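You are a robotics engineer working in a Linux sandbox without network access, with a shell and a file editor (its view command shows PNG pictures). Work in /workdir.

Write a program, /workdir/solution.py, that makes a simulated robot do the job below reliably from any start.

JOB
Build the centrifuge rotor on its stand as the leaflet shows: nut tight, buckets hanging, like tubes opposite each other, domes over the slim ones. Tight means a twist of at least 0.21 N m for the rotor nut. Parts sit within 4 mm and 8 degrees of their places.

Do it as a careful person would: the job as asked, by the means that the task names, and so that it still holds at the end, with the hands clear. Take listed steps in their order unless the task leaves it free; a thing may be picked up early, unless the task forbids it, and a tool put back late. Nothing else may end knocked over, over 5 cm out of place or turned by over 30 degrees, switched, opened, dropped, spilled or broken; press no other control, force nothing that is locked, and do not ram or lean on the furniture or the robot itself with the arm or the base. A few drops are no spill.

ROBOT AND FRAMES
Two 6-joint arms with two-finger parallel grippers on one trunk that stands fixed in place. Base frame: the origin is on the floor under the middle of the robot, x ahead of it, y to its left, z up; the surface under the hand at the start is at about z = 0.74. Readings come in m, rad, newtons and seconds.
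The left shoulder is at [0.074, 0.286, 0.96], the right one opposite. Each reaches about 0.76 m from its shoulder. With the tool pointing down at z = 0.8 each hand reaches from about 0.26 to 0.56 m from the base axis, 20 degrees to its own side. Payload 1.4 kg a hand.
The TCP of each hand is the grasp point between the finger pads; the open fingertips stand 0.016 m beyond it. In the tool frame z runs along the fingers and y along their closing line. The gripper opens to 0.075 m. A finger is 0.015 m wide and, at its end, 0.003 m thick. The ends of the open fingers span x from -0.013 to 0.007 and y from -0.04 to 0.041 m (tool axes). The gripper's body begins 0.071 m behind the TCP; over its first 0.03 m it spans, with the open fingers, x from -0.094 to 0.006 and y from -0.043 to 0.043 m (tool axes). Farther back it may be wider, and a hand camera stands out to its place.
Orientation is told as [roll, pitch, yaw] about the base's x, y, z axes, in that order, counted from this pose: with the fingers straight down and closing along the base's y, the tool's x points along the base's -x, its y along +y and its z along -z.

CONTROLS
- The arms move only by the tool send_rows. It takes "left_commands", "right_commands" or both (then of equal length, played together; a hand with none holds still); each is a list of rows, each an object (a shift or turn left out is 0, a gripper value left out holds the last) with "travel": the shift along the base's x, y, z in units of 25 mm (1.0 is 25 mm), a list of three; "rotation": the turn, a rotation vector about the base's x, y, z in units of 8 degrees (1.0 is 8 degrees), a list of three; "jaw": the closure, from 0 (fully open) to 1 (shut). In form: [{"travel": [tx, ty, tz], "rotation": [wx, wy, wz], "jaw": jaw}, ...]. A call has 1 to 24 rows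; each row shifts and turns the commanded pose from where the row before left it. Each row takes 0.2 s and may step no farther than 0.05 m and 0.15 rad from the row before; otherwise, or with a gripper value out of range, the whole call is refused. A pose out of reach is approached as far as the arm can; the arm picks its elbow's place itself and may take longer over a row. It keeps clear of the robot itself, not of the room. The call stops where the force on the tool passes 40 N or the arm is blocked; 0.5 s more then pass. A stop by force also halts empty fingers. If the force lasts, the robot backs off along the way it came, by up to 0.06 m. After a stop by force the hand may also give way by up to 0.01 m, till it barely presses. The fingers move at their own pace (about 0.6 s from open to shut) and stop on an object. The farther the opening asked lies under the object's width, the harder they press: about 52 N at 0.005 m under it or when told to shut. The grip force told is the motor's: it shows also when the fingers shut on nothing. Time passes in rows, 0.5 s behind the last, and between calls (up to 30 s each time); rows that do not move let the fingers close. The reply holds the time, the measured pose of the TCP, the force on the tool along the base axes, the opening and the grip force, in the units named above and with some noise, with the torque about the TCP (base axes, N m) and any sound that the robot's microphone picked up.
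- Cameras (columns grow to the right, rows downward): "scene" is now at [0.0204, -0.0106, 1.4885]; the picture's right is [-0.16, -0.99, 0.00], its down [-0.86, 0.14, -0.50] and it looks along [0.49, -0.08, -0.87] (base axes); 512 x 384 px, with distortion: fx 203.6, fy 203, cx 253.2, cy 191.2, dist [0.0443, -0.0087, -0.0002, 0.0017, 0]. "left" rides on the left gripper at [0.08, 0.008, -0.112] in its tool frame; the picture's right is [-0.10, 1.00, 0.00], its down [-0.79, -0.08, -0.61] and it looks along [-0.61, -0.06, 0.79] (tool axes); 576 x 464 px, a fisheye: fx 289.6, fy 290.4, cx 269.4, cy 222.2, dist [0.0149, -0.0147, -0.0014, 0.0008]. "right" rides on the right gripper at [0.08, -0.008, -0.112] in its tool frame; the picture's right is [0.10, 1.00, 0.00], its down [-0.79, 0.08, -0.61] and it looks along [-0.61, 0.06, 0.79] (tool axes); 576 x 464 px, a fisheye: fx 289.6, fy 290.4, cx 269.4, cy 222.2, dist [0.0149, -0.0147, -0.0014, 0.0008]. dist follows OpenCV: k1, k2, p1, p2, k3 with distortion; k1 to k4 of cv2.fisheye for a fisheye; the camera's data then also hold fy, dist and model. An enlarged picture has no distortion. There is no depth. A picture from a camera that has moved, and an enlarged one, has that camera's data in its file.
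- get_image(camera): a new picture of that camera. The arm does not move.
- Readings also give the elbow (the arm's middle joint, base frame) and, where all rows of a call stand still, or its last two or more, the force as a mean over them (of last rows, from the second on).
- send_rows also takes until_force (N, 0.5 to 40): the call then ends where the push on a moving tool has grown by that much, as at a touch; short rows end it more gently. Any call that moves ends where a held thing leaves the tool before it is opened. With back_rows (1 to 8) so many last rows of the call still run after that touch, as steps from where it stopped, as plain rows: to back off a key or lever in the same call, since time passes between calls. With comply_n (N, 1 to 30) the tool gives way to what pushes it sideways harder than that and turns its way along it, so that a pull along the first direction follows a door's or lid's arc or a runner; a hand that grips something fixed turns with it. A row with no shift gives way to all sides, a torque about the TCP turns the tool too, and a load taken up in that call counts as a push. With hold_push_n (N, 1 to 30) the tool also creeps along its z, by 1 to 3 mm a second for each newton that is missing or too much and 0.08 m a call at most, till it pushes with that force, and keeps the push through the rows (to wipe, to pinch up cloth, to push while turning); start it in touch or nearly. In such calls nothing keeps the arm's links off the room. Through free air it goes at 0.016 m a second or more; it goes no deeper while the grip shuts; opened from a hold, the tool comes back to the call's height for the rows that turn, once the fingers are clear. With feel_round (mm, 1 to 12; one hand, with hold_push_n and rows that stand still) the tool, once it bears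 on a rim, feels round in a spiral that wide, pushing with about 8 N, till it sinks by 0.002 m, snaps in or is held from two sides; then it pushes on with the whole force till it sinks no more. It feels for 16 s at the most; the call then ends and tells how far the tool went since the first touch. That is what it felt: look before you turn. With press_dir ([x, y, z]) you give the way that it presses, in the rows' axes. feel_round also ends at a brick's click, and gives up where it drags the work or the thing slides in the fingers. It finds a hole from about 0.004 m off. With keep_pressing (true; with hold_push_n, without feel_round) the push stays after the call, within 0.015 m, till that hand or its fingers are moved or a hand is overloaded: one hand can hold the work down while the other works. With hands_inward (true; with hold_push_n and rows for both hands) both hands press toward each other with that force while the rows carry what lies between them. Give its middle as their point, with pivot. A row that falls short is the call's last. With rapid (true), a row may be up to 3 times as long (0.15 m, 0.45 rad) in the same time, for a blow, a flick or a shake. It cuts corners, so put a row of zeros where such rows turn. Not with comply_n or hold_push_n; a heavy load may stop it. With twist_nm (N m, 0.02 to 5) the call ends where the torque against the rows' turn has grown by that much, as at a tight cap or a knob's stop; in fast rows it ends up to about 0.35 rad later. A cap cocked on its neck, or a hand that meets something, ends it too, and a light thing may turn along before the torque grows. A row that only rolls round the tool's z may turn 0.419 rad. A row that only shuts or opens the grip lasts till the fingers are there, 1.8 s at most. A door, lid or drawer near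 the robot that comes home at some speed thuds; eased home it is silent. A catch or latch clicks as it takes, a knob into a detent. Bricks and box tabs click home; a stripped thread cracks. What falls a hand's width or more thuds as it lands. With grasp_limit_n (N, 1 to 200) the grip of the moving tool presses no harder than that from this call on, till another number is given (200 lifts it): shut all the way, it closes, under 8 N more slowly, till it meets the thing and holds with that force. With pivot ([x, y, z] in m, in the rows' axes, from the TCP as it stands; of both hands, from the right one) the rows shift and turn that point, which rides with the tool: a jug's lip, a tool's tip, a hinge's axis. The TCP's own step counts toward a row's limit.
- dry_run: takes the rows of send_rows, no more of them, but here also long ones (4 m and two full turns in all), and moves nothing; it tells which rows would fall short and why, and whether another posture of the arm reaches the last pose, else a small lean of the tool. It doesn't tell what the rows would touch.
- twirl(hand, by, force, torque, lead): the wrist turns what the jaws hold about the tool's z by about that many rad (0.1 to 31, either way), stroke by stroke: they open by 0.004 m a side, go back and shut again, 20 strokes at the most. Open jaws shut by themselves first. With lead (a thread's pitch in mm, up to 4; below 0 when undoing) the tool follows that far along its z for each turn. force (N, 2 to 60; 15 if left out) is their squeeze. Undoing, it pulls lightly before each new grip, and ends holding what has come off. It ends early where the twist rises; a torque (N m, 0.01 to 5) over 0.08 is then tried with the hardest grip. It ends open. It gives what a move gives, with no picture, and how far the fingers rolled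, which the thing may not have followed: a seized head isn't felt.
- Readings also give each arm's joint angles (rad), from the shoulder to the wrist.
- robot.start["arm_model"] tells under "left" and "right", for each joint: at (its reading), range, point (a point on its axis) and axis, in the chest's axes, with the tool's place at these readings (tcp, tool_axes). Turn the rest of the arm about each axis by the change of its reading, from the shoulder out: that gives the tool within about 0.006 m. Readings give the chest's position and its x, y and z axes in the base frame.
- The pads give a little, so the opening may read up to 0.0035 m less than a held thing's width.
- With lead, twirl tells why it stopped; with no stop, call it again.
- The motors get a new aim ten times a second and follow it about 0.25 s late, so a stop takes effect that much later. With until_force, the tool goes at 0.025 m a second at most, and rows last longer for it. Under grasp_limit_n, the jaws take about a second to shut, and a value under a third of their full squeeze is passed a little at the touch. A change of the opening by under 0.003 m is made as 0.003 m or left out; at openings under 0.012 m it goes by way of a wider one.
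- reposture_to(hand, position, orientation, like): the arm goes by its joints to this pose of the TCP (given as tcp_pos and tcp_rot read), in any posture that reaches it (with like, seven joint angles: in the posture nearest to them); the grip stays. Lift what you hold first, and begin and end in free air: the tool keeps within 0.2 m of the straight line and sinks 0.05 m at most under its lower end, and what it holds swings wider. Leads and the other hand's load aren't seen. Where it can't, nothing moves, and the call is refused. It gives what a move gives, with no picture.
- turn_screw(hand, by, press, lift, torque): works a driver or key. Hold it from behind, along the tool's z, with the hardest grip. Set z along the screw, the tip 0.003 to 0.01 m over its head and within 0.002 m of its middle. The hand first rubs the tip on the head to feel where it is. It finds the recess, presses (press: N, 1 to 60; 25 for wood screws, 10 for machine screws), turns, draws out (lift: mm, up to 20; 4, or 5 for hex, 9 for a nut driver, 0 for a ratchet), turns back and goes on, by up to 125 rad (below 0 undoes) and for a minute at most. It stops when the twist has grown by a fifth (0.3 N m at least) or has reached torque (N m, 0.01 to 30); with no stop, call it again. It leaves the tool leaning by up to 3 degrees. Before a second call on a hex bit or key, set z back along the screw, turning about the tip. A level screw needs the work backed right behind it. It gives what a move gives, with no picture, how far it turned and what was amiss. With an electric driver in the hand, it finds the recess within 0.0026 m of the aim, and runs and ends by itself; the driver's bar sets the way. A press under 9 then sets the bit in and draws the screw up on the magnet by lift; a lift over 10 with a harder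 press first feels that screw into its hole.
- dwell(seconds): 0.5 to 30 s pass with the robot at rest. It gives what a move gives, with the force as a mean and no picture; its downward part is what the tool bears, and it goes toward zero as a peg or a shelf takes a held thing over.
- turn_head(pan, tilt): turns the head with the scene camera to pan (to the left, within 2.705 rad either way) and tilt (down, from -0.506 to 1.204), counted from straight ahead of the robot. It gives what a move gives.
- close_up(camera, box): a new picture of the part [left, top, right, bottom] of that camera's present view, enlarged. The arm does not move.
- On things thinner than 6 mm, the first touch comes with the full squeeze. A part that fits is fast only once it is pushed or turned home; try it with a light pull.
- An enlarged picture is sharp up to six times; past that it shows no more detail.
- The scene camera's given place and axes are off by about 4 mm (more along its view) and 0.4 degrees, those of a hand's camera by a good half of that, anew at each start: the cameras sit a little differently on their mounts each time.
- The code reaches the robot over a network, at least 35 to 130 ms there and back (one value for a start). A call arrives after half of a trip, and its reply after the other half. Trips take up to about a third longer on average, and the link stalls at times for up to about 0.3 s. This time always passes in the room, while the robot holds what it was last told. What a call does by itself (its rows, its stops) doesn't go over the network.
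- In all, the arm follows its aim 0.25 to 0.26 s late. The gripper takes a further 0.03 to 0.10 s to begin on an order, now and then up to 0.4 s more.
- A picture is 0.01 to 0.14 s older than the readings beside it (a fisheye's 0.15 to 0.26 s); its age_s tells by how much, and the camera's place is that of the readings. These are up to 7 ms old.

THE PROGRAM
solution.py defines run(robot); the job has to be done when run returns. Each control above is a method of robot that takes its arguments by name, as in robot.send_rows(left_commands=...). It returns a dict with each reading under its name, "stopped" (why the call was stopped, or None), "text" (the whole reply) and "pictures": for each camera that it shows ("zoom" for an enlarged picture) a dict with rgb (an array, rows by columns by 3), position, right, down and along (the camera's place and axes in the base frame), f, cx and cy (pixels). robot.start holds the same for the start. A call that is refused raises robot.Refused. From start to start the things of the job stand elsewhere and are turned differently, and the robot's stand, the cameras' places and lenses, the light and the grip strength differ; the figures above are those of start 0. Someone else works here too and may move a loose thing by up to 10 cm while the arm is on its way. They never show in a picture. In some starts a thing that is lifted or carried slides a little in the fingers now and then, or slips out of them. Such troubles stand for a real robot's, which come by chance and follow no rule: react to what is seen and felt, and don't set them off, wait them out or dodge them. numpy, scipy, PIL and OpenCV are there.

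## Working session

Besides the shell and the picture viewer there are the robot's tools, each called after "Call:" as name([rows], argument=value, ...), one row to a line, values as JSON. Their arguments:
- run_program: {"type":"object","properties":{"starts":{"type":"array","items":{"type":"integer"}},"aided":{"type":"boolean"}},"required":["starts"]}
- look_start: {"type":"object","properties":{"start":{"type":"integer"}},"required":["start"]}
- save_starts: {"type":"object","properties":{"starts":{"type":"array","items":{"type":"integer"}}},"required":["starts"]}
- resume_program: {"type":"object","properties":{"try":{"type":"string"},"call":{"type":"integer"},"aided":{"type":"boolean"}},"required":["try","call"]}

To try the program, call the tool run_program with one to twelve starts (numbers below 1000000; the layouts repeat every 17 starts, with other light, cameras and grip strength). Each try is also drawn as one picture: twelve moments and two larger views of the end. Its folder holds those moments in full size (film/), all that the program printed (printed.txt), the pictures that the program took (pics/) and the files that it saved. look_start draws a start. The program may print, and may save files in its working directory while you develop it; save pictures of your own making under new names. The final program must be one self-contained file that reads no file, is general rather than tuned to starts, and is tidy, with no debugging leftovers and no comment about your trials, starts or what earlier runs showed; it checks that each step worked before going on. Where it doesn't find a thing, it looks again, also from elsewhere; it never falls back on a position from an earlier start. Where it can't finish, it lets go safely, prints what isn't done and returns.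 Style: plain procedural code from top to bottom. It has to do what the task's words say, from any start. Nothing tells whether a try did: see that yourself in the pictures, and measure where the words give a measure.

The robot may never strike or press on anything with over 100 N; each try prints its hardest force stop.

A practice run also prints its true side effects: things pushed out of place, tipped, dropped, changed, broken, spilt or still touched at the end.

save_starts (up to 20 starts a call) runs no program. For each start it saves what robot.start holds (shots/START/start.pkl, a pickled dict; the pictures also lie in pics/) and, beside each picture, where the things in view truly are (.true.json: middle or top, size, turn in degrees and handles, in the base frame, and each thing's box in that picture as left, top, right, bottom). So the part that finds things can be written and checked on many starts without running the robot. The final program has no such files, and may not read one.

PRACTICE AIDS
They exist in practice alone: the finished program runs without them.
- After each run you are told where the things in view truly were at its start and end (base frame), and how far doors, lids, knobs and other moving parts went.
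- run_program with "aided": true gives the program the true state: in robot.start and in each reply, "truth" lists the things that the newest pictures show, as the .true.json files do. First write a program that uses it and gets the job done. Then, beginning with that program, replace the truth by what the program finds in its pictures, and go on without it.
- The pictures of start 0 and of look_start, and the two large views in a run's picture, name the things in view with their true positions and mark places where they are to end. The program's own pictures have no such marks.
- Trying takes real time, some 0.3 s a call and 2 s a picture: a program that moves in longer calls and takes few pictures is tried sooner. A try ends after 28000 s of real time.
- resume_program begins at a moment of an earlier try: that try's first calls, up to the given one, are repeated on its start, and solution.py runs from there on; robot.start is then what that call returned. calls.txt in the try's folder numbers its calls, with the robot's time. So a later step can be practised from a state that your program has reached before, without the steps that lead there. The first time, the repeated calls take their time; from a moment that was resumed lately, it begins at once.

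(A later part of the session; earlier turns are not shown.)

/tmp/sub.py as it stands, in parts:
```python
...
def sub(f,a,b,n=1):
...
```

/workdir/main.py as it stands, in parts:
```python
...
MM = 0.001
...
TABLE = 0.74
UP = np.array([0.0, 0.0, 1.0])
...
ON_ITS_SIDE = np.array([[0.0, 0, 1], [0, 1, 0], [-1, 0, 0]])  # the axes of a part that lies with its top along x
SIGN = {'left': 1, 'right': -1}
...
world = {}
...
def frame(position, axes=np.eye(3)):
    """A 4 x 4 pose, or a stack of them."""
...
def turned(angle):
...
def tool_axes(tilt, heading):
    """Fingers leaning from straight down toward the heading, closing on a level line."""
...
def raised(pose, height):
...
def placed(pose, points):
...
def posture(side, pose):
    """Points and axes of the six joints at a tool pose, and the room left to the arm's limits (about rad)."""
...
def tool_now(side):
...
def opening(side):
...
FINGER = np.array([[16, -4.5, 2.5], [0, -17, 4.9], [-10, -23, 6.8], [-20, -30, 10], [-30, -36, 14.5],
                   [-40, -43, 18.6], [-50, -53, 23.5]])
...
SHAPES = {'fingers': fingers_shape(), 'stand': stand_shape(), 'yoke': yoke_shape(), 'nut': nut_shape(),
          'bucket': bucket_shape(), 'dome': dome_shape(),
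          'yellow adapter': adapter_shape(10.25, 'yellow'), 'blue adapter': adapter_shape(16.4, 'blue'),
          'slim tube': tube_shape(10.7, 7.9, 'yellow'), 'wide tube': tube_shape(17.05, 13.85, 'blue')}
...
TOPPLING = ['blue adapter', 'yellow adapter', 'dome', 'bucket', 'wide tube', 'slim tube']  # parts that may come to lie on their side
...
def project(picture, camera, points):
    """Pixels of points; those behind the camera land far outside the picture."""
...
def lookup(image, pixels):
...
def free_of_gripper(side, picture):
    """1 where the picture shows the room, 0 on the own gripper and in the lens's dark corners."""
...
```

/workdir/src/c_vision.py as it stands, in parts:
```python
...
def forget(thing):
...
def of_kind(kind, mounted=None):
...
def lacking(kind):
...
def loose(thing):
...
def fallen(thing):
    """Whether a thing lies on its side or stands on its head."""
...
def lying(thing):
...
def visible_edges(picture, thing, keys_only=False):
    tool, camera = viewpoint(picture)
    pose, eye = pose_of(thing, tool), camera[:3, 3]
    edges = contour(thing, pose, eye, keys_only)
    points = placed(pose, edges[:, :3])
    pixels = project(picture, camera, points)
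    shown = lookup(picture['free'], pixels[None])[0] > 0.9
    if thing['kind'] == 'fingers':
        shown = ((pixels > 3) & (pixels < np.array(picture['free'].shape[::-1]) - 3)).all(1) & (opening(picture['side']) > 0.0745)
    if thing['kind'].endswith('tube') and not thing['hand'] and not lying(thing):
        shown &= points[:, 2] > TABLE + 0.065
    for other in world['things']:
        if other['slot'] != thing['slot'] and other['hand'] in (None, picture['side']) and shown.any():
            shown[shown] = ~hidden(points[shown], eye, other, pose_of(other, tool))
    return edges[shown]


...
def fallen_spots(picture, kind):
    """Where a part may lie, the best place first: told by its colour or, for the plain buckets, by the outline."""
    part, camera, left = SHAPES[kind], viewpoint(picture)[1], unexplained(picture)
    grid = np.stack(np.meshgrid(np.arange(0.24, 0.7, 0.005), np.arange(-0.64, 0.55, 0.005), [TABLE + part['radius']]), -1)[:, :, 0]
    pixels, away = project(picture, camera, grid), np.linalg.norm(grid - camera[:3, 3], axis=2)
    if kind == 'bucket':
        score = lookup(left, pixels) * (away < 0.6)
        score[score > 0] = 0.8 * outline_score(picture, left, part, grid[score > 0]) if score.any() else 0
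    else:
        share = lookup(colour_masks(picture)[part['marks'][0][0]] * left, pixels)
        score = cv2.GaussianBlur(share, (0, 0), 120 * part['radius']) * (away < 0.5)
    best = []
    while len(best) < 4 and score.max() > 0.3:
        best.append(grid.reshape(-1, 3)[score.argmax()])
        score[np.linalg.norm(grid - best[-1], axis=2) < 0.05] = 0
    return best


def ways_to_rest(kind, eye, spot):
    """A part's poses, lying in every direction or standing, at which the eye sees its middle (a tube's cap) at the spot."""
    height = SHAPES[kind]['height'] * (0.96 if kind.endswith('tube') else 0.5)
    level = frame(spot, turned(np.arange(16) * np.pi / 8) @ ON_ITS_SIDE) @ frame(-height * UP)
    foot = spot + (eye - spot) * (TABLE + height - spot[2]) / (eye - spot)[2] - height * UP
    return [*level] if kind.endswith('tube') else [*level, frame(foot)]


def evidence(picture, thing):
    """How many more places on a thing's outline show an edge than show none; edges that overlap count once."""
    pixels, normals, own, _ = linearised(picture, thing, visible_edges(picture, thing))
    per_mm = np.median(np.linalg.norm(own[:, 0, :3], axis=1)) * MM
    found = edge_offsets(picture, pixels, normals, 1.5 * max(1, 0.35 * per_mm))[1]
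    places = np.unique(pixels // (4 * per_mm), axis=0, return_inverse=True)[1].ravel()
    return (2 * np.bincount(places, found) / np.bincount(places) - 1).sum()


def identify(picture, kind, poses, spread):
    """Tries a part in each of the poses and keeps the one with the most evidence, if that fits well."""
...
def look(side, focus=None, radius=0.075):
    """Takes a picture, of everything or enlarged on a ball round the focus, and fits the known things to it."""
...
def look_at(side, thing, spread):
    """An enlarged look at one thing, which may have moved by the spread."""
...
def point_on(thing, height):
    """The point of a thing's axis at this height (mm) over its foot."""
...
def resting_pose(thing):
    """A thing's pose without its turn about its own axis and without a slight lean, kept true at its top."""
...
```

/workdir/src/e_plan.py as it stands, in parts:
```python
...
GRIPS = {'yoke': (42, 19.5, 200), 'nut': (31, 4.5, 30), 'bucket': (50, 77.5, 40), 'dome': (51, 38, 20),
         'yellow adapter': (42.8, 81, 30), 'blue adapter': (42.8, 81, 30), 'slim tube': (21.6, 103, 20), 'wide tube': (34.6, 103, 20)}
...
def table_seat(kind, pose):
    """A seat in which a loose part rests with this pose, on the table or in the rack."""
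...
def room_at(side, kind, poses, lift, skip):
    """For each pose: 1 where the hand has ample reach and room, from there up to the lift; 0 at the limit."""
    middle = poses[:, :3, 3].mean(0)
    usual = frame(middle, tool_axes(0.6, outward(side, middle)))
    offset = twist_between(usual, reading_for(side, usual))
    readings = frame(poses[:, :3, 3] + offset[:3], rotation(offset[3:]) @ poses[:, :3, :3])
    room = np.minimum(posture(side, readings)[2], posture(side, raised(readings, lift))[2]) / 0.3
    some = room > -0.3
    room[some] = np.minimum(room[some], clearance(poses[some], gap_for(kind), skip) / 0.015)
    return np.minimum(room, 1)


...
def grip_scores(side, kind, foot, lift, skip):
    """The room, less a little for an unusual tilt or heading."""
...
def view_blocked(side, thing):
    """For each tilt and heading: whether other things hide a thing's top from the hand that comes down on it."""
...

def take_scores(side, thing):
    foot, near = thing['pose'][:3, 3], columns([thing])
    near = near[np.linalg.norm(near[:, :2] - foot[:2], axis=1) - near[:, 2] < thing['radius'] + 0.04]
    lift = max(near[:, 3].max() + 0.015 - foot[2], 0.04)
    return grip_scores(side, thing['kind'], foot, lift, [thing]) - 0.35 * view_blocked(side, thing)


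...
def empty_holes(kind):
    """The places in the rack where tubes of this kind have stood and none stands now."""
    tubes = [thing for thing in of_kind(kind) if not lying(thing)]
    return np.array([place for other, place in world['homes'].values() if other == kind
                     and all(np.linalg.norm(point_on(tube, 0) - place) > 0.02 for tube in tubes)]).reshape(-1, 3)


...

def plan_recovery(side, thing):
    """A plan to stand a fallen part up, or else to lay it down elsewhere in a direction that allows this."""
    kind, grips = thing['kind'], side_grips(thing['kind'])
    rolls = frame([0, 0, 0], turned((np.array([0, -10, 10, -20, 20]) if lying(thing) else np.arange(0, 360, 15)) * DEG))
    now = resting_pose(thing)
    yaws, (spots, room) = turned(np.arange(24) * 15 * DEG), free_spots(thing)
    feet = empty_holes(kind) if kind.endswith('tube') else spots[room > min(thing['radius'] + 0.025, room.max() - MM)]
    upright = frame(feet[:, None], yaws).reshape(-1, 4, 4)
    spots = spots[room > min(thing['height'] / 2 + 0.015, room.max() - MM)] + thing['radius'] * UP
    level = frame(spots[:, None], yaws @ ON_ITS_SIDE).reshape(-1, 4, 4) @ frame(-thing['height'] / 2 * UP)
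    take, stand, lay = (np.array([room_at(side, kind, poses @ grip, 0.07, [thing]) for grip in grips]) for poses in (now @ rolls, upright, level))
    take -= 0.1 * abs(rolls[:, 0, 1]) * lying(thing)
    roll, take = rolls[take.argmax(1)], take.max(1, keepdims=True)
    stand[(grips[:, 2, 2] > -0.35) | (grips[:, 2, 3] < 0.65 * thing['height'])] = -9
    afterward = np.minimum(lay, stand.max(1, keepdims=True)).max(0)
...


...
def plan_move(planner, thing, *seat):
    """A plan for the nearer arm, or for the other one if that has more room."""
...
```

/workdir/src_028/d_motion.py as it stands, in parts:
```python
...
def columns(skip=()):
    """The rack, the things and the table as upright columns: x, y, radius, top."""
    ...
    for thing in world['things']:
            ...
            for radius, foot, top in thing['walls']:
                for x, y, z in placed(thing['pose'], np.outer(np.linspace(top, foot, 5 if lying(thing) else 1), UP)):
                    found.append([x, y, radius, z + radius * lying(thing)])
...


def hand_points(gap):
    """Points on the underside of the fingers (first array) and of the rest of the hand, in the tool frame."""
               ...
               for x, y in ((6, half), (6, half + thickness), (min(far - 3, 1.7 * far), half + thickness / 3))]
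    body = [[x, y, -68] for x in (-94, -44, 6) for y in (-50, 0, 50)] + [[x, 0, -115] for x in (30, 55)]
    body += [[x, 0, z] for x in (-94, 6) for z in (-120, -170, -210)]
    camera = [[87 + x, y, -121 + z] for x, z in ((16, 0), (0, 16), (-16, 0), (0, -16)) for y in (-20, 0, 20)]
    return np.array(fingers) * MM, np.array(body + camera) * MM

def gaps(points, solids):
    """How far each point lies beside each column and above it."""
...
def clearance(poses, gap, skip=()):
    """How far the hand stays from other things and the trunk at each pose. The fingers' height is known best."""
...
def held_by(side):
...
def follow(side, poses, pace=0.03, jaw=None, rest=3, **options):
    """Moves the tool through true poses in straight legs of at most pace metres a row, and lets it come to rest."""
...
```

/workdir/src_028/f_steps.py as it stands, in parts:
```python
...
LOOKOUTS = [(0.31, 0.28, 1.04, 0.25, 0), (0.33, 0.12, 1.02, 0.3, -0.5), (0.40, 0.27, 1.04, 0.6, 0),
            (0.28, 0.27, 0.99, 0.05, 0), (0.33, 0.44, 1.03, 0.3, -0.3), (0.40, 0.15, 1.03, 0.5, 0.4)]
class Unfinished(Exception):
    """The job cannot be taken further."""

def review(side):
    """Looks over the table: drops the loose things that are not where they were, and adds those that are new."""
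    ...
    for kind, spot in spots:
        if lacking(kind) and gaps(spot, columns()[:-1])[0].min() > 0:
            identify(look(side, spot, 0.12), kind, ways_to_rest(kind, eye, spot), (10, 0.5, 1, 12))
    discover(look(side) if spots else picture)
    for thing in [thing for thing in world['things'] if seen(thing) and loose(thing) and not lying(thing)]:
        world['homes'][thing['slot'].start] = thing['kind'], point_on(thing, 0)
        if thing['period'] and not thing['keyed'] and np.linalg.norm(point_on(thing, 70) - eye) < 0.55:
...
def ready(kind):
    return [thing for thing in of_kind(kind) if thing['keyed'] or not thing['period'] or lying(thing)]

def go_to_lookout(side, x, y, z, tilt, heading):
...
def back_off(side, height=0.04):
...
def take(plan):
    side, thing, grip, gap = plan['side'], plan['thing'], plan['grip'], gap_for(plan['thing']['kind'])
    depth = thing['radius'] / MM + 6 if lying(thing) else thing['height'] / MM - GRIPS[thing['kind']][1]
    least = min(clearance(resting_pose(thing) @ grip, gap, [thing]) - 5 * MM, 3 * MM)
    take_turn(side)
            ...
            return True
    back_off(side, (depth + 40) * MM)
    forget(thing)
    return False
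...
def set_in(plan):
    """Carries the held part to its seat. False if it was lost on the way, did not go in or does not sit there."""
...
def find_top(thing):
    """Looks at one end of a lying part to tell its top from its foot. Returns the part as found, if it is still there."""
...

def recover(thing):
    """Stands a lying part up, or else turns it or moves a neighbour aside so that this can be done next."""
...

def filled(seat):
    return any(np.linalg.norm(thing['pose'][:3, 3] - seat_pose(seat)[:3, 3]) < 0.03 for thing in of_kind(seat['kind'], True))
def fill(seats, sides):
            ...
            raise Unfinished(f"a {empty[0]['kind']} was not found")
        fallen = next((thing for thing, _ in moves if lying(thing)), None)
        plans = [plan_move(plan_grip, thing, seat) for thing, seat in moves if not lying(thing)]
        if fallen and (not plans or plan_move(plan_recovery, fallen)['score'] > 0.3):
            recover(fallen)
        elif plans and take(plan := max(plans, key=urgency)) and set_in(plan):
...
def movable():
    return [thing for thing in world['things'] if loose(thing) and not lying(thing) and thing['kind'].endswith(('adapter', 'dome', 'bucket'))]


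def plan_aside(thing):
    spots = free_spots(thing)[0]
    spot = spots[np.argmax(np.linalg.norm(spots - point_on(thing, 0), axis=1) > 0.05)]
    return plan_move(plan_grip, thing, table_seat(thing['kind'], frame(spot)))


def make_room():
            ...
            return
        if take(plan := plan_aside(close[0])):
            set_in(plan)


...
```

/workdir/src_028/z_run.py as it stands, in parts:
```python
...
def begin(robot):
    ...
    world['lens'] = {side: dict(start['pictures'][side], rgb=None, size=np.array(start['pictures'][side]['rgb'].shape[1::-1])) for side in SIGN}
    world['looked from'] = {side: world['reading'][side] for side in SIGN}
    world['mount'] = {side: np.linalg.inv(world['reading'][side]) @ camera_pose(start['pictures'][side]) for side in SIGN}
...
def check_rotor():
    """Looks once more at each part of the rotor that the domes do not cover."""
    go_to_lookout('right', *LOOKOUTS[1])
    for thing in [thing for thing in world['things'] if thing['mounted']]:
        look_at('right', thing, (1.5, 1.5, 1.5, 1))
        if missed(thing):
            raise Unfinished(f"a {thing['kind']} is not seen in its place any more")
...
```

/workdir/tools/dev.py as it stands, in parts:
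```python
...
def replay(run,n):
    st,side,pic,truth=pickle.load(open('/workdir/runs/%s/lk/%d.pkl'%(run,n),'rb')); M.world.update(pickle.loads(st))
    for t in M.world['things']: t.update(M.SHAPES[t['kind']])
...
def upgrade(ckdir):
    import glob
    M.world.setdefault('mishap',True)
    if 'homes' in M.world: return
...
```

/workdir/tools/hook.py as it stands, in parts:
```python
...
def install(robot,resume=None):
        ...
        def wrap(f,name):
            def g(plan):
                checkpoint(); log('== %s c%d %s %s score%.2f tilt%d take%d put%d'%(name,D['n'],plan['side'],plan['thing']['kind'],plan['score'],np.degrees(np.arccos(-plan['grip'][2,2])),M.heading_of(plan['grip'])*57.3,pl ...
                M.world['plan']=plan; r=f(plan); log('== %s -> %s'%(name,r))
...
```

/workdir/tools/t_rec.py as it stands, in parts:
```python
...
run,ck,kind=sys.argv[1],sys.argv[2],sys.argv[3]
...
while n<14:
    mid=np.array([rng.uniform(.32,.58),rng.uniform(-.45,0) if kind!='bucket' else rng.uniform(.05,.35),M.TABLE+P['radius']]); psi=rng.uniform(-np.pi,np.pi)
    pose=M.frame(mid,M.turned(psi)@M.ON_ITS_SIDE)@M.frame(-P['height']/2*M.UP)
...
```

View /workdir/view/a.png

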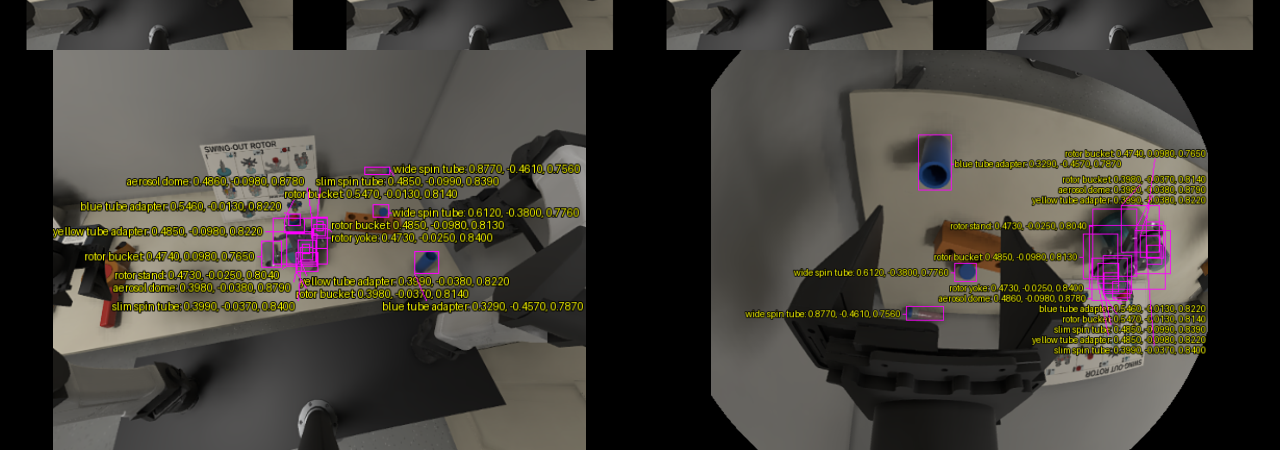

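View /workdir/view/b.png

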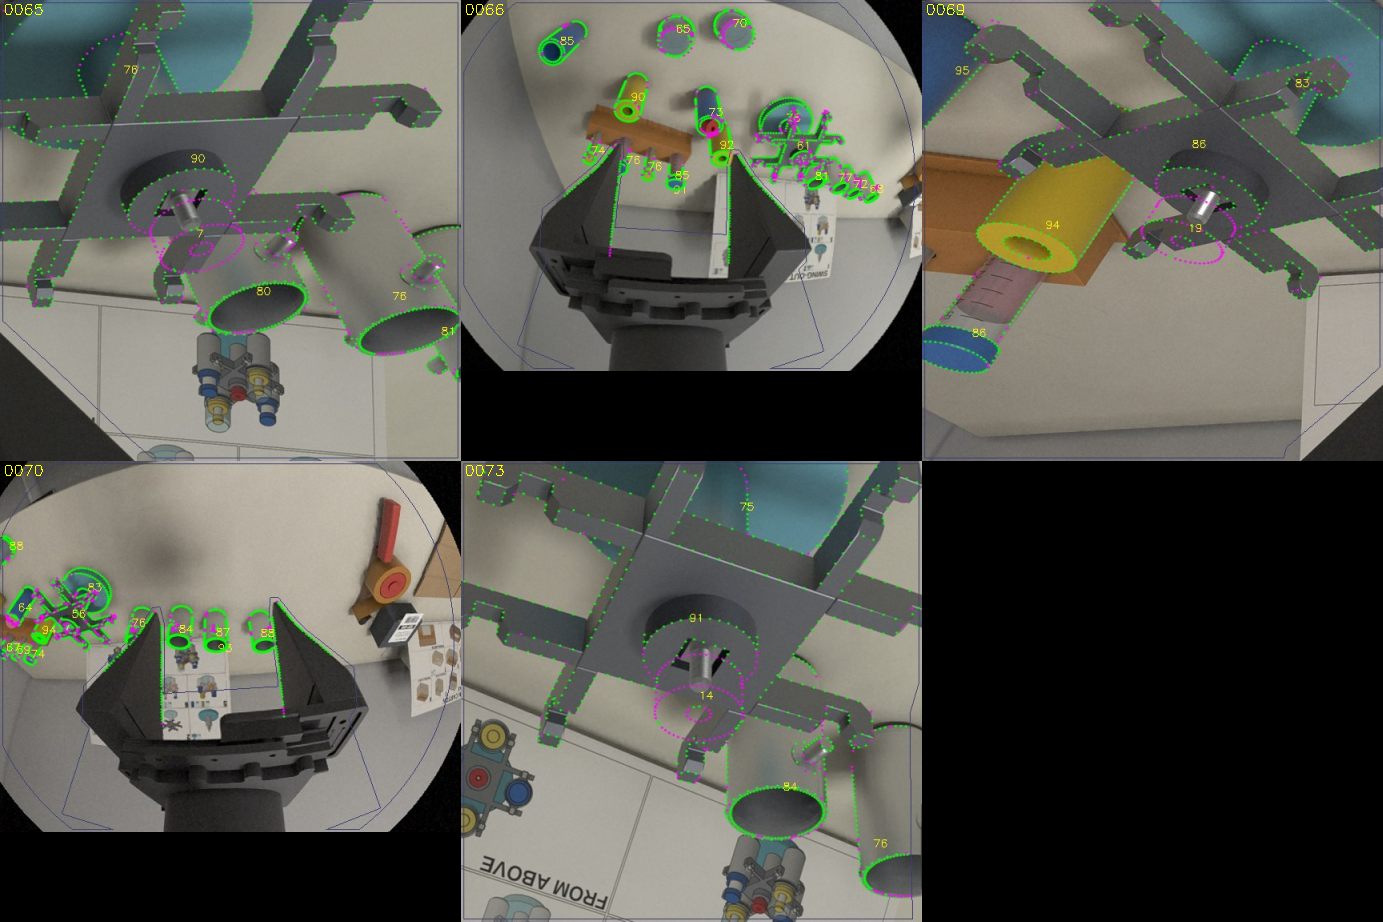

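```bash
cd /workdir; cat > /tmp/e5.py <<'E'
exec(open('/tmp/sub.py').read().split('# ---- base')[0])
# vision
sub('c_vision.py',"not thing['hand'] and not lying(thing):\n        shown","not thing['hand'] and not fallen(thing):\n        shown")
sub('c_vision.py',"np.arange(0.24, 0.7, 0.005)","np.arange(0.24, 0.72, 0.005)")
sub('c_vision.py',"120 * part['radius']) * (away < 0.5)","120 * part['radius']) * (away < 0.6)")
s=open('src/c_vision.py').read()
a=s.index("def ways_to_rest"); b=s.index("def evidence")
s=s[:a]+'''def ways_to_rest(kind, eye, spot):
    """The poses at which the eye sees a part's middle (a tube's cap) at the spot.

    The part may lie in any direction, stand on the table or on another thing, or stand on its head.
    """
    part, solids = SHAPES[kind], columns()
    height = part['height'] * (0.96 if kind.endswith('tube') else 0.5)
    level = frame(spot, turned(np.arange(16) * np.pi / 8) @ ON_ITS_SIDE) @ frame(-height * UP)
    marks = spot + np.outer(np.r_[solids[:, 3] + height, TABLE + part['height'] - height] - spot[2], (eye - spot) / (eye - spot)[2])
    borne = (np.linalg.norm(marks[:-1, :2] - solids[:, :2], axis=1) < solids[:, 2]) & (solids[:, 2] > 0.02)
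    return [*level, *frame(marks[:-1][borne] - height * UP), frame(marks[-1] + height * UP, np.diag([1, -1, -1]))]


'''+s[b:]
open('src/c_vision.py','w').write(s)
# motion
sub('d_motion.py',"5 if lying(thing) else 1","5 if fallen(thing) else 1")
sub('d_motion.py',"""    body = [[x, y, -68] for x in (-94, -44, 6) for y in (-50, 0, 50)] + [[x, 0, -115] for x in (30, 55)]
    body += [[x, 0, z] for x in (-94, 6) for z in (-120, -170, -210)]
""","""    fingers += [[-25, sign * (half + thickness), z] for z, _, thickness in FINGER[4:] for sign in (1, -1)]
    body = [[x, y, -68] for x in range(-94, 7, 25) for y in range(-50, 51, 25)] + [[x, 0, -115] for x in (30, 55)]
    body += [[x, y, z] for x in (-94, 6) for y in (-30, 0, 30) for z in (-95, -125, -165, -210)]
""")
# planning
sub('e_plan.py',"""    return np.minimum(room, 1)
""","""    tried = sum((abs(poses - pose)[:, :3] * [1, 1, 1, 15]).max((1, 2)) < 0.25 for pose in world['failed grips'])
    return np.minimum(room, 1) - 0.3 * tried
""")
sub('e_plan.py','''from there up to the lift; 0 at the limit."""''','''from there up to the lift; 0 at the limit.

    A pose counts for less where a grip like it has failed.
    """''')
sub('e_plan.py',"""def take_scores(side, thing):
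    foot, near = thing['pose'][:3, 3], columns([thing])
    near = near[np.linalg.norm(near[:, :2] - foot[:2], axis=1) - near[:, 2] < thing['radius'] + 0.04]
    lift = max(near[:, 3].max() + 0.015 - foot[2], 0.04)
    return grip_scores(side, thing['kind'], foot, lift, [thing]) - 0.35 * view_blocked(side, thing)
""","""def lift_for(thing):
    \"\"\"How far a thing has to be lifted to clear its neighbours.\"\"\"
    beside, above = gaps(axis_of(thing, thing['pose']), columns([thing]))
    return max(0.015 + thing['radius'] * lying(thing) - above[beside < thing['radius'] + 0.04].min(), 0.04)


def take_scores(side, thing):
    return grip_scores(side, thing['kind'], thing['pose'][:3, 3], lift_for(thing), [thing]) - 0.35 * view_blocked(side, thing)
""")
sub('d_motion.py',"def hand_points(gap):",'''def axis_of(thing, poses):
    """Points along a thing's axis, from its foot to its top, at each of the poses."""
    return placed(poses, np.outer(np.linspace(0, thing['height'], 6), UP))


def hand_points(gap):''')
sub('e_plan.py',"of_kind(kind) if not lying(thing)]","of_kind(kind) if not fallen(thing)]")
sub('e_plan.py','''def plan_recovery(side, thing):
    """A plan to stand a fallen part up, or else to lay it down elsewhere in a direction that allows this."""''','''def plan_recovery(side, thing, *gone):
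    """A plan to stand a fallen part up, or else to lay it down elsewhere in a direction that allows this.

    The things that are named as gone do not count as being in the way.
    """''')
sub('e_plan.py',"""    take, stand, lay = (np.array([room_at(side, kind, poses @ grip, 0.07, [thing]) for grip in grips]) for poses in (now @ rolls, upright, level))
""","""    take, stand, lay = (np.array([room_at(side, kind, poses @ grip, lift, [thing, *gone]) for grip in grips])
                        for poses, lift in ((now @ rolls, lift_for(thing)), (upright, 0.07), (level, 0.07)))
""")
# steps
sub('f_steps.py',"""        if lacking(kind) and gaps(spot, columns()[:-1])[0].min() > 0:
            identify(look(side, spot, 0.12), kind, ways_to_rest(kind, eye, spot), (10, 0.5, 1, 12))""",
"""        if lacking(kind) and not taken(spot):
            identify(look(side, spot, 0.12), kind, ways_to_rest(kind, eye, spot), (10, 2, 5, 12))""")
sub('f_steps.py',"def review(side):",'''def taken(spot):
    """Whether a known part stands or lies on a spot of the table."""
    return any(np.linalg.norm(axis_of(thing, thing['pose']) - spot, axis=1).min() < thing['radius']
               for thing in world['things'] if thing['kind'] in TOPPLING and not thing['hand'])


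def review(side):''')
sub('f_steps.py',"loose(thing) and not lying(thing)]:\n        world['homes']","loose(thing) and not fallen(thing)]:\n        world['homes']")
sub('f_steps.py',"not thing['period'] or lying(thing)]","not thing['period'] or fallen(thing)]")
sub('f_steps.py',"""    depth = thing['radius'] / MM + 6 if lying(thing) else thing['height'] / MM - GRIPS[thing['kind']][1]
""","""    tips = placed(resting_pose(thing) @ grip, 16 * MM * UP[None])[0]
    depth = (axis_of(thing, thing['pose'])[:, 2].max() + thing['radius'] * lying(thing) - tips[2]) / MM + 2
""")
sub('f_steps.py',"""    back_off(side, (depth + 40) * MM)
    forget(thing)""","""    world['failed grips'].append(resting_pose(thing) @ grip)
    back_off(side, (depth + 40) * MM)
    forget(thing)""")
s=open('src/f_steps.py').read()
a=s.index("def recover(thing)"); b=s.index("def filled")
s=s[:a]+'''def draw_clear(side):
    """Shifts the part that the hand has just taken till nothing hangs over it."""
    load = held_by(side)
    shifts = np.multiply.outer(np.arange(0, 0.06, 0.008), turned(np.arange(12) * np.pi / 6)[:, :, 0]).reshape(-1, 3)
    poses = raised(frame(shifts) @ tool_now(side), 6 * MM)
    beside = gaps(axis_of(load, poses @ load['pose']), columns()[:-1])[0].min((1, 2)) - load['radius']
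    room = np.minimum(np.minimum(beside, clearance(poses, opening(side))), 4 * MM)
    follow(side, [poses[np.argmax(room - 0.05 * np.linalg.norm(shifts, axis=1))]], 0.01)


def recover(thing):
    """Stands a fallen part up, or else turns it or moves a neighbour aside so that this can be done next."""
    thing = find_top(thing) if lying(thing) else thing
    if not thing:
        return
    plan = plan_move(plan_recovery, thing)
    neighbours = [other for other in movable() if np.linalg.norm(point_on(other, 50) - point_on(thing, 50)) < 0.16]
    for other in neighbours if plan['score'] < 0.3 else []:
        if plan_recovery(plan['side'], thing, other)['score'] > plan['score'] + 0.15:
            return set_aside(other)
    if plan['score'] < -0.4:
        raise Unfinished(f"a {thing['kind']} has fallen where no hand can take it")
    if take(plan):
        draw_clear(plan['side'])
        set_in(plan)


'''+s[b:]
open('src/f_steps.py','w').write(s)
sub('f_steps.py',"""        fallen = next((thing for thing, _ in moves if lying(thing)), None)
        plans = [plan_move(plan_grip, thing, seat) for thing, seat in moves if not lying(thing)]
        if fallen and (not plans or plan_move(plan_recovery, fallen)['score'] > 0.3):
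            recover(fallen)""","""        toppled = next((thing for thing, _ in moves if fallen(thing)), None)
        plans = [plan_move(plan_grip, thing, seat) for thing, seat in moves if not fallen(thing)]
        if toppled and (not plans or plan_move(plan_recovery, toppled)['score'] > 0.3):
            recover(toppled)""")
sub('f_steps.py',"loose(thing) and not lying(thing) and thing['kind'].endswith(('adapter'","loose(thing) and not fallen(thing) and thing['kind'].endswith(('adapter'")
sub('f_steps.py',"""def plan_aside(thing):
    spots""","""def set_aside(thing):
    spots""")
sub('f_steps.py',"""    return plan_move(plan_grip, thing, table_seat(thing['kind'], frame(spot)))
""","""    plan = plan_move(plan_grip, thing, table_seat(thing['kind'], frame(spot)))
    if take(plan):
        set_in(plan)
""")
sub('f_steps.py',"""        if take(plan := plan_aside(close[0])):
            set_in(plan)
""","""        set_aside(close[0])
""")
sub('z_run.py',"    world['looked from'] =","    world['failed grips'] = []\n    world['looked from'] =")
sub('z_run.py','''    """Looks once more at each part of the rotor that the domes do not cover."""
    go_to_lookout('right', *LOOKOUTS[1])
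    for thing in [thing for thing in world['things'] if thing['mounted']]:
        look_at('right', thing, (1.5, 1.5, 1.5, 1))
''','''    """Looks once more at the uppermost parts, which rest on all the others."""
    go_to_lookout('right', *LOOKOUTS[1])
    for thing in of_kind('nut') + of_kind('wide tube') + of_kind('dome'):
        look_at('right', thing, (3, 1.5, 1.5, 0))
''')
E
python /tmp/e5.py && python tools/build.py && sed -i "s/    M.world.setdefault('mishap',True)/    M.world.setdefault('mishap',True); M.world.setdefault('failed grips',[]); M.world.setdefault('seats',[])/; s/M.world.update(pickle.loads(st))/M.world.update(pickle.loads(st)); M.world.setdefault('failed grips',[])/" tools/dev.py && sed -i "s/M.lying(plan\['thing'\])/M.fallen(plan['thing'])/" tools/hook.py && cd tools && ls ../runs/028_start9/ck | sort -n | tr '\n' ' '; time python t_rec.py 028_start9 226 'yellow adapter'
```

```text
0.pkl 19.pkl 28.pkl 47.pkl 55.pkl 62.pkl 72.pkl 90.pkl 104.pkl 128.pkl 141.pkl 164.pkl 173.pkl 194.pkl 206.pkl 226.pkl 236.pkl 255.pkl 263.pkl 286.pkl 298.pkl 317.pkl 329.pkl 355.pkl 365.pkl 387.pkl 392.pkl 401.pkl 413.pkl 423.pkl 437.pkl 458.pkl 467.pkl 492.pkl 500.pkl 524.pkl 532.pkl 556.pkl 566.pkl 591.pkl 600.pkl 622.pkl 635.pkl 656.pkl 666.pkl 684.pkl 692.pkl 725.pkl 736.pkl 749.pkl 759.pkl [ 0.48 -0.28] psi  178:
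      r s 1.00 take tilt  39 head   -4 cl 15 r 0.69 -> UP  at [ 0.4  -0.31] put tilt -50 head -117  path room 0.47 top 0.947 3.6s
[ 0.5  -0.27] psi -131:
      r s 0.40 take tilt   7 head   49 cl 16 r 0.85 -> lay at [ 0.47 -0.27] put tilt   7 head   32  path room 0.49 top 0.885 3.7s
      r s 1.00 take tilt  47 head   32 cl 29 r 0.48 -> UP  at [ 0.38 -0.32] put tilt -42 head  108  path room 0.50 top 0.904 4.0sTraceback (most recent call last):
  File "/workdir/tools/t_rec.py", line 22, in <module>
    th.update(hand=side,pose=np.linalg.inv(p['grip'])); assert np.allclose(M.carry_pose(p,0),B,atol=1e-6)
                                                               ~~~~~~~~~~~^^^^^^^^^^^^^^^^^^^^^^^^^^^^^^^
AssertionError

real	0m15.923s
user	0m12.772s
sys	0m1.956s
```

```bash
cd /workdir/tools; sed -i "s/; assert np.allclose(M.carry_pose(p,0),B,atol=1e-6)/; B=M.carry_pose(p,0)/; s/rng.uniform(.32,.58),rng.uniform(-.45,0) if kind!='bucket' else rng.uniform(.05,.35)/rng.uniform(.38,.62),rng.uniform(-.3,-.05) if kind!='bucket' else rng.uniform(-.05,.25)/" t_rec.py; (python t_rec.py 028_start9 226 'yellow adapter' > /tmp/r1.txt &  python t_rec.py 028_start9 173 'bucket' > /tmp/r2.txt; wait); cat /tmp/r1.txt /tmp/r2.txt
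```

```text
[ 0.62 -0.13] psi   54:
      r s 0.04 take tilt  47 head   35 cl  0 r 0.39 -> lay at [ 0.29 -0.31] put tilt  47 head  -70  path room 0.23 top 0.906 7.2s
      r s 1.00 take tilt -39 head  -65 cl 18 r 0.57 -> UP  at [ 0.3  -0.31] put tilt  50 head  -73  path room 0.26 top 0.865 4.4s
[ 0.55 -0.2 ] psi -131:
      r s 0.68 take tilt  23 head   40 cl 10 r 0.89 -> UP  at [ 0.3  -0.31] put tilt -65 head  105  path room 0.35 top 0.941 3.7s
[ 0.46 -0.26] psi  -17:
      r s 0.40 take tilt  16 head  -21 cl 15 r 0.91 -> lay at [ 0.39 -0.27] put tilt  15 head  -94  path room 0.38 top 0.885 4.3s
      r s 1.00 take tilt  31 head   87 cl 22 r 0.34 -> UP  at [ 0.32 -0.3 ] put tilt -58 head  117  path room 0.34 top 0.907 4.3s
[ 0.48 -0.25] psi -147:
      r s 0.99 take tilt  39 head   29 cl 14 r 0.79 -> UP  at [ 0.3  -0.31] put tilt -49 head  106  path room 0.57 top 0.930 3.8s
[ 0.52 -0.23] psi   61:
      r s 0.40 take tilt  16 head   56 cl 11 r 0.75 -> lay at [ 0.38 -0.37] put tilt  15 head   99  path room 0.29 top 0.907 4.5s
      r s 0.96 take tilt  23 head  -94 cl 14 r 0.30 -> UP  at [ 0.35 -0.36] put tilt -66 head -106  path room 0.30 top 0.913 4.2s
[ 0.51 -0.24] psi  -92:
      r s 0.48 take tilt  24 head   84 cl  7 r 0.52 -> UP  at [ 0.3  -0.31] put tilt -65 head  105  path room 0.47 top 0.935 3.8s
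[ 0.54 -0.23] psi   72:
      r s 0.40 take tilt  -8 head -115 cl  8 r 0.16 -> lay at [ 0.35 -0.38] put tilt  -8 head  -83  path room 0.16 top 0.899 4.7s
      r s 1.00 take tilt  23 head  -92 cl 25 r 0.32 -> UP  at [ 0.34 -0.37] put tilt -66 head -104  path room 0.32 top 0.906 4.0s
[ 0.52 -0.3 ] psi   98:
      r s 0.40 take tilt  24 head   93 cl 11 r 0.33 -> lay at [ 0.3  -0.38] put tilt  24 head   89  path room 0.33 top 0.903 3.7s
      r s 1.00 take tilt  23 head  -94 cl 24 r 0.28 -> UP  at [ 0.29 -0.36] put tilt -66 head -104  path room 0.28 top 0.862 4.8s
[ 0.61 -0.15] psi  -64:
      r s-0.29 take tilt   0 head  -82 cl -3 r 0.28 -> lay at [ 0.39 -0.27] put tilt   0 head -106  path room 0.04 top 0.915 8.8s
      r s 1.00 take tilt  31 head   87 cl 22 r 0.34 -> UP  at [ 0.32 -0.3 ] put tilt -58 head  117  path room 0.34 top 0.907 3.8s
[ 0.54 -0.22] psi   75:
      r s 0.40 take tilt -16 head -117 cl 10 r 0.15 -> lay at [ 0.35 -0.38] put tilt -15 head  -90  path room 0.15 top 0.910 3.8s
      r s 1.00 take tilt  23 head  -92 cl 25 r 0.32 -> UP  at [ 0.34 -0.37] put tilt -66 head -104  path room 0.32 top 0.906 3.6s
[ 0.58 -0.19] psi  172:
      r s-0.26 take tilt  24 head  -19 cl -3 r 0.31 -> lay at [ 0.47 -0.28] put tilt  24 head   13  path room 0.04 top 0.913 5.5s
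      r s 1.00 take tilt  48 head   15 cl 25 r 0.37 -> UP  at [ 0.35 -0.36] put tilt -42 head   85  path room 0.43 top 0.866 3.2s
[ 0.56 -0.19] psi   31:
      r s 0.40 take tilt  48 head   19 cl  6 r 1.19 -> lay at [ 0.29 -0.31] put tilt  47 head  -79  path room 0.15 top 0.898 3.3s
      r s 1.00 take tilt -39 head  -65 cl 18 r 0.57 -> UP  at [ 0.3  -0.31] put tilt  50 head  -73  path room 0.26 top 0.865 3.7s
[ 0.55 -0.22] psi -116:
      r s 0.40 take tilt  16 head   57 cl  8 r 0.86 -> lay at [ 0.47 -0.27] put tilt  15 head   32  path room 0.58 top 0.899 3.7s
      r s 1.00 take tilt  47 head   32 cl 29 r 0.48 -> UP  at [ 0.38 -0.32] put tilt -42 head  108  path room 0.50 top 0.904 3.5s
[ 0.51 -0.3 ] psi   76:
      r s 0.40 take tilt   0 head   79 cl 13 r 0.77 -> lay at [ 0.38 -0.39] put tilt   0 head  103  path room 0.38 top 0.892 3.6s
      r s 1.00 take tilt  31 head  -90 cl 15 r 0.29 -> UP  at [ 0.34 -0.37] put tilt -58 head -104  path room 0.29 top 0.896 3.4s
126.93359375
[0.38 0.19] psi  148:
      l s 1.00 take tilt  39 head  -15 cl 55 r 0.39 -> UP  at [0.41 0.17] put tilt -50 head  -99  path room 0.41 top 0.861 3.0s
[0.53 0.17] psi   15:
      l s 0.40 take tilt   8 head   31 cl 76 r 0.29 -> lay at [0.43 0.16] put tilt   8 head   89  path room 0.26 top 0.804 3.2s
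      l s 0.97 take tilt  23 head  -97 cl 21 r 0.26 -> UP  at [0.41 0.17] put tilt -66 head -113  path room 0.26 top 0.858 3.3s
[0.6  0.19] psi -179:
      l s 1.00 take tilt  47 head   13 cl 33 r 1.18 -> UP  at [0.48 0.14] put tilt -42 head   94  path room 0.33 top 0.862 2.8s
[0.42 0.21] psi   14:
      l s 0.40 take tilt  -7 head   28 cl 29 r 0.58 -> lay at [0.43 0.16] put tilt  -8 head   88  path room 0.52 top 0.813 3.2s
      l s 0.97 take tilt  23 head  -97 cl 21 r 0.26 -> UP  at [0.41 0.17] put tilt -66 head -113  path room 0.26 top 0.858 3.0s
[0.45 0.08] psi -169:
      l s 1.00 take tilt  47 head   44 cl 18 r 0.85 -> UP  at [0.47 0.14] put tilt -42 head   95  path room 0.37 top 0.884 2.7s
[0.41 0.15] psi   52:
      l s 1.00 take tilt -23 head   69 cl 20 r 0.48 -> UP  at [0.4  0.11] put tilt  65 head   60  path room 0.38 top 0.858 2.8s
[0.53 0.07] psi  178:
      l s 0.40 take tilt  25 head   24 cl 13 r 0.56 -> lay at [0.55 0.14] put tilt  24 head    3  path room 0.35 top 0.894 2.8s
      l s 1.00 take tilt  47 head    4 cl 33 r 0.77 -> UP  at [0.48 0.14] put tilt -42 head   94  path room 0.33 top 0.862 3.4s
[0.62 0.16] psi   54:
      l s 0.40 take tilt  -8 head -108 cl 21 r 0.20 -> lay at [0.49 0.16] put tilt  -8 head  -73  path room 0.15 top 0.821 3.1s
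      l s 1.00 take tilt  31 head  -83 cl 15 r 0.47 -> UP  at [0.5  0.18] put tilt -58 head -118  path room 0.25 top 0.860 3.3s
[0.55 0.11] psi  -68:
      l s 0.40 take tilt  24 head  -49 cl 32 r 0.46 -> lay at [0.45 0.25] put tilt  24 head  -95  path room 0.29 top 0.803 2.6s
      l s 1.00 take tilt -31 head  -83 cl 15 r 0.59 -> UP  at [0.46 0.23] put tilt  58 head  -65  path room 0.32 top 0.870 3.2s
[0.5  0.22] psi  156:
      l s 1.00 take tilt  47 head  -14 cl 33 r 0.69 -> UP  at [0.49 0.21] put tilt -42 head -107  path room 0.52 top 0.862 2.7s
[0.47 0.12] psi  -64:
      l s 0.40 take tilt  16 head  -40 cl 23 r 0.84 -> lay at [0.45 0.16] put tilt  15 head  -95  path room 0.37 top 0.806 2.7s
      l s 0.97 take tilt  23 head   91 cl 14 r 0.37 -> UP  at [0.45 0.17] put tilt -65 head  107  path room 0.37 top 0.869 2.9s
[0.4 0.2] psi  103:
      l s 1.00 take tilt  47 head  -67 cl 33 r 0.64 -> UP  at [0.41 0.17] put tilt -42 head  -99  path room 0.59 top 0.862 2.6s
[0.44 0.21] psi -158:
      l s 1.00 take tilt  47 head   38 cl 33 r 0.63 -> UP  at [0.45 0.17] put tilt -42 head   92  path room 0.38 top 0.862 3.8s
[0.43 0.23] psi  -48:
      l s 0.75 take tilt -25 head  -33 cl 20 r 0.20 -> UP  at [0.46 0.23] put tilt  66 head  -35  path room 0.17 top 0.858 4.7s
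115.62890625
```

```bash
cd /workdir/tools; cat > t_cover.py <<'E'
from dev import *
import itertools
states=[('028_start9',226),('027_start100',None),('027_start104',None),('027_start107',None),('027_start110',None)]
import glob
C=list(itertools.product((.40,.46,.52,.58),(.05,.14,.23,.32,.42,.5),(1.0,1.05),(.1,.3,.5),(-1.4,-1.0,-.6,-.2,.2,.6,1.0)))
C=list(M.LOOKOUTS)+C
P=np.stack(np.meshgrid(np.arange(.3,.67,.02),np.arange(-.5,.4,.02),[.76]),-1).reshape(-1,3)
P=P[np.minimum(np.hypot(P[:,0]-.06,P[:,1]-.3),np.hypot(P[:,0]-.06,P[:,1]+.3))<.64]
vis=[];ok=None
for run,ck in states:
    ks=sorted(int(f.split('/')[-1][:-4]) for f in glob.glob('/workdir/runs/%s/ck/*.pkl'%run)); ck=ck or ks[int(len(ks)*.55)]
    M.world.update(pickle.load(open('/workdir/runs/%s/ck/%d.pkl'%(run,ck),'rb'))); upgrade('')
    for t in M.world['things']: t.update(M.SHAPES[t['kind']])
    S=M.columns()[:-1]; free=M.gaps(P,S)[0].min(1)>0.005; Q=P[free]; V=[];R=[]
    for side in M.SIGN:
        lens=dict(M.world['lens'][side],rgb=np.zeros((464,576,3),np.uint8)); M.world['reply'][side+'_grip_width']=.075; fr=M.free_of_gripper(side,lens)
        for x,y,z,t,h in C:
            T=M.frame([x,y*M.SIGN[side],z],M.tool_axes(t,h*M.SIGN[side])); r=M.posture(side,T)[2]; R.append(r)
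            if r<.2 and len(V)%len(C)>5: V.append(np.zeros(len(Q),bool)); continue
            cam=T@M.world['mount'][side]; eye=cam[:3,3]; u=M.project(lens,cam,Q)
            pts=Q[:,None]+(eye-Q)[:,None]*np.linspace(.03,.55,12)[:,None]; b,a=M.gaps(pts,S)
            V.append((M.lookup(cv2.erode(fr,np.ones((15,15))),u[None])[0]>.9)&(np.maximum(b,a).min((1,2))>.008)&(np.linalg.norm(Q-eye,axis=1)<.5))
    V=np.array(V).reshape(2,len(C),-1); vis.append(V.sum(0)); print(run,ck,len(Q),flush=True)
    if run==states[0][0]: Q0=Q
V=np.hstack(vis); cnt=V[:6].sum(0); print('base: none %.3f one %.3f'%((cnt==0).mean(),(cnt==1).mean()))
for k in range(4):
    gain=(np.minimum(cnt+V,1)*3+np.minimum(cnt+V,3)).sum(1); j=gain.argmax(); cnt=cnt+V[j]; print(C[j],'room %.2f'%R[j],'none %.3f one %.3f'%((cnt==0).mean(),(cnt==1).mean()))
E
time python t_cover.py
```

```text
028_start9 226 685
027_start100 418 706
027_start104 428 703
027_start107 398 703
027_start110 404 704
base: none 0.153 one 0.096
(0.52, 0.32, 1.0, 0.5, -0.2) room 0.43 none 0.077 one 0.103
(0.52, 0.23, 1.0, 0.5, 0.2) room 0.38 none 0.062 one 0.054
(0.52, 0.32, 1.0, 0.5, -0.6) room 0.33 none 0.055 one 0.040
(0.4, 0.5, 1.0, 0.5, -0.6) room 0.25 none 0.043 one 0.039
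real	0m23.960s
user	0m19.649s
sys	0m2.790s
```

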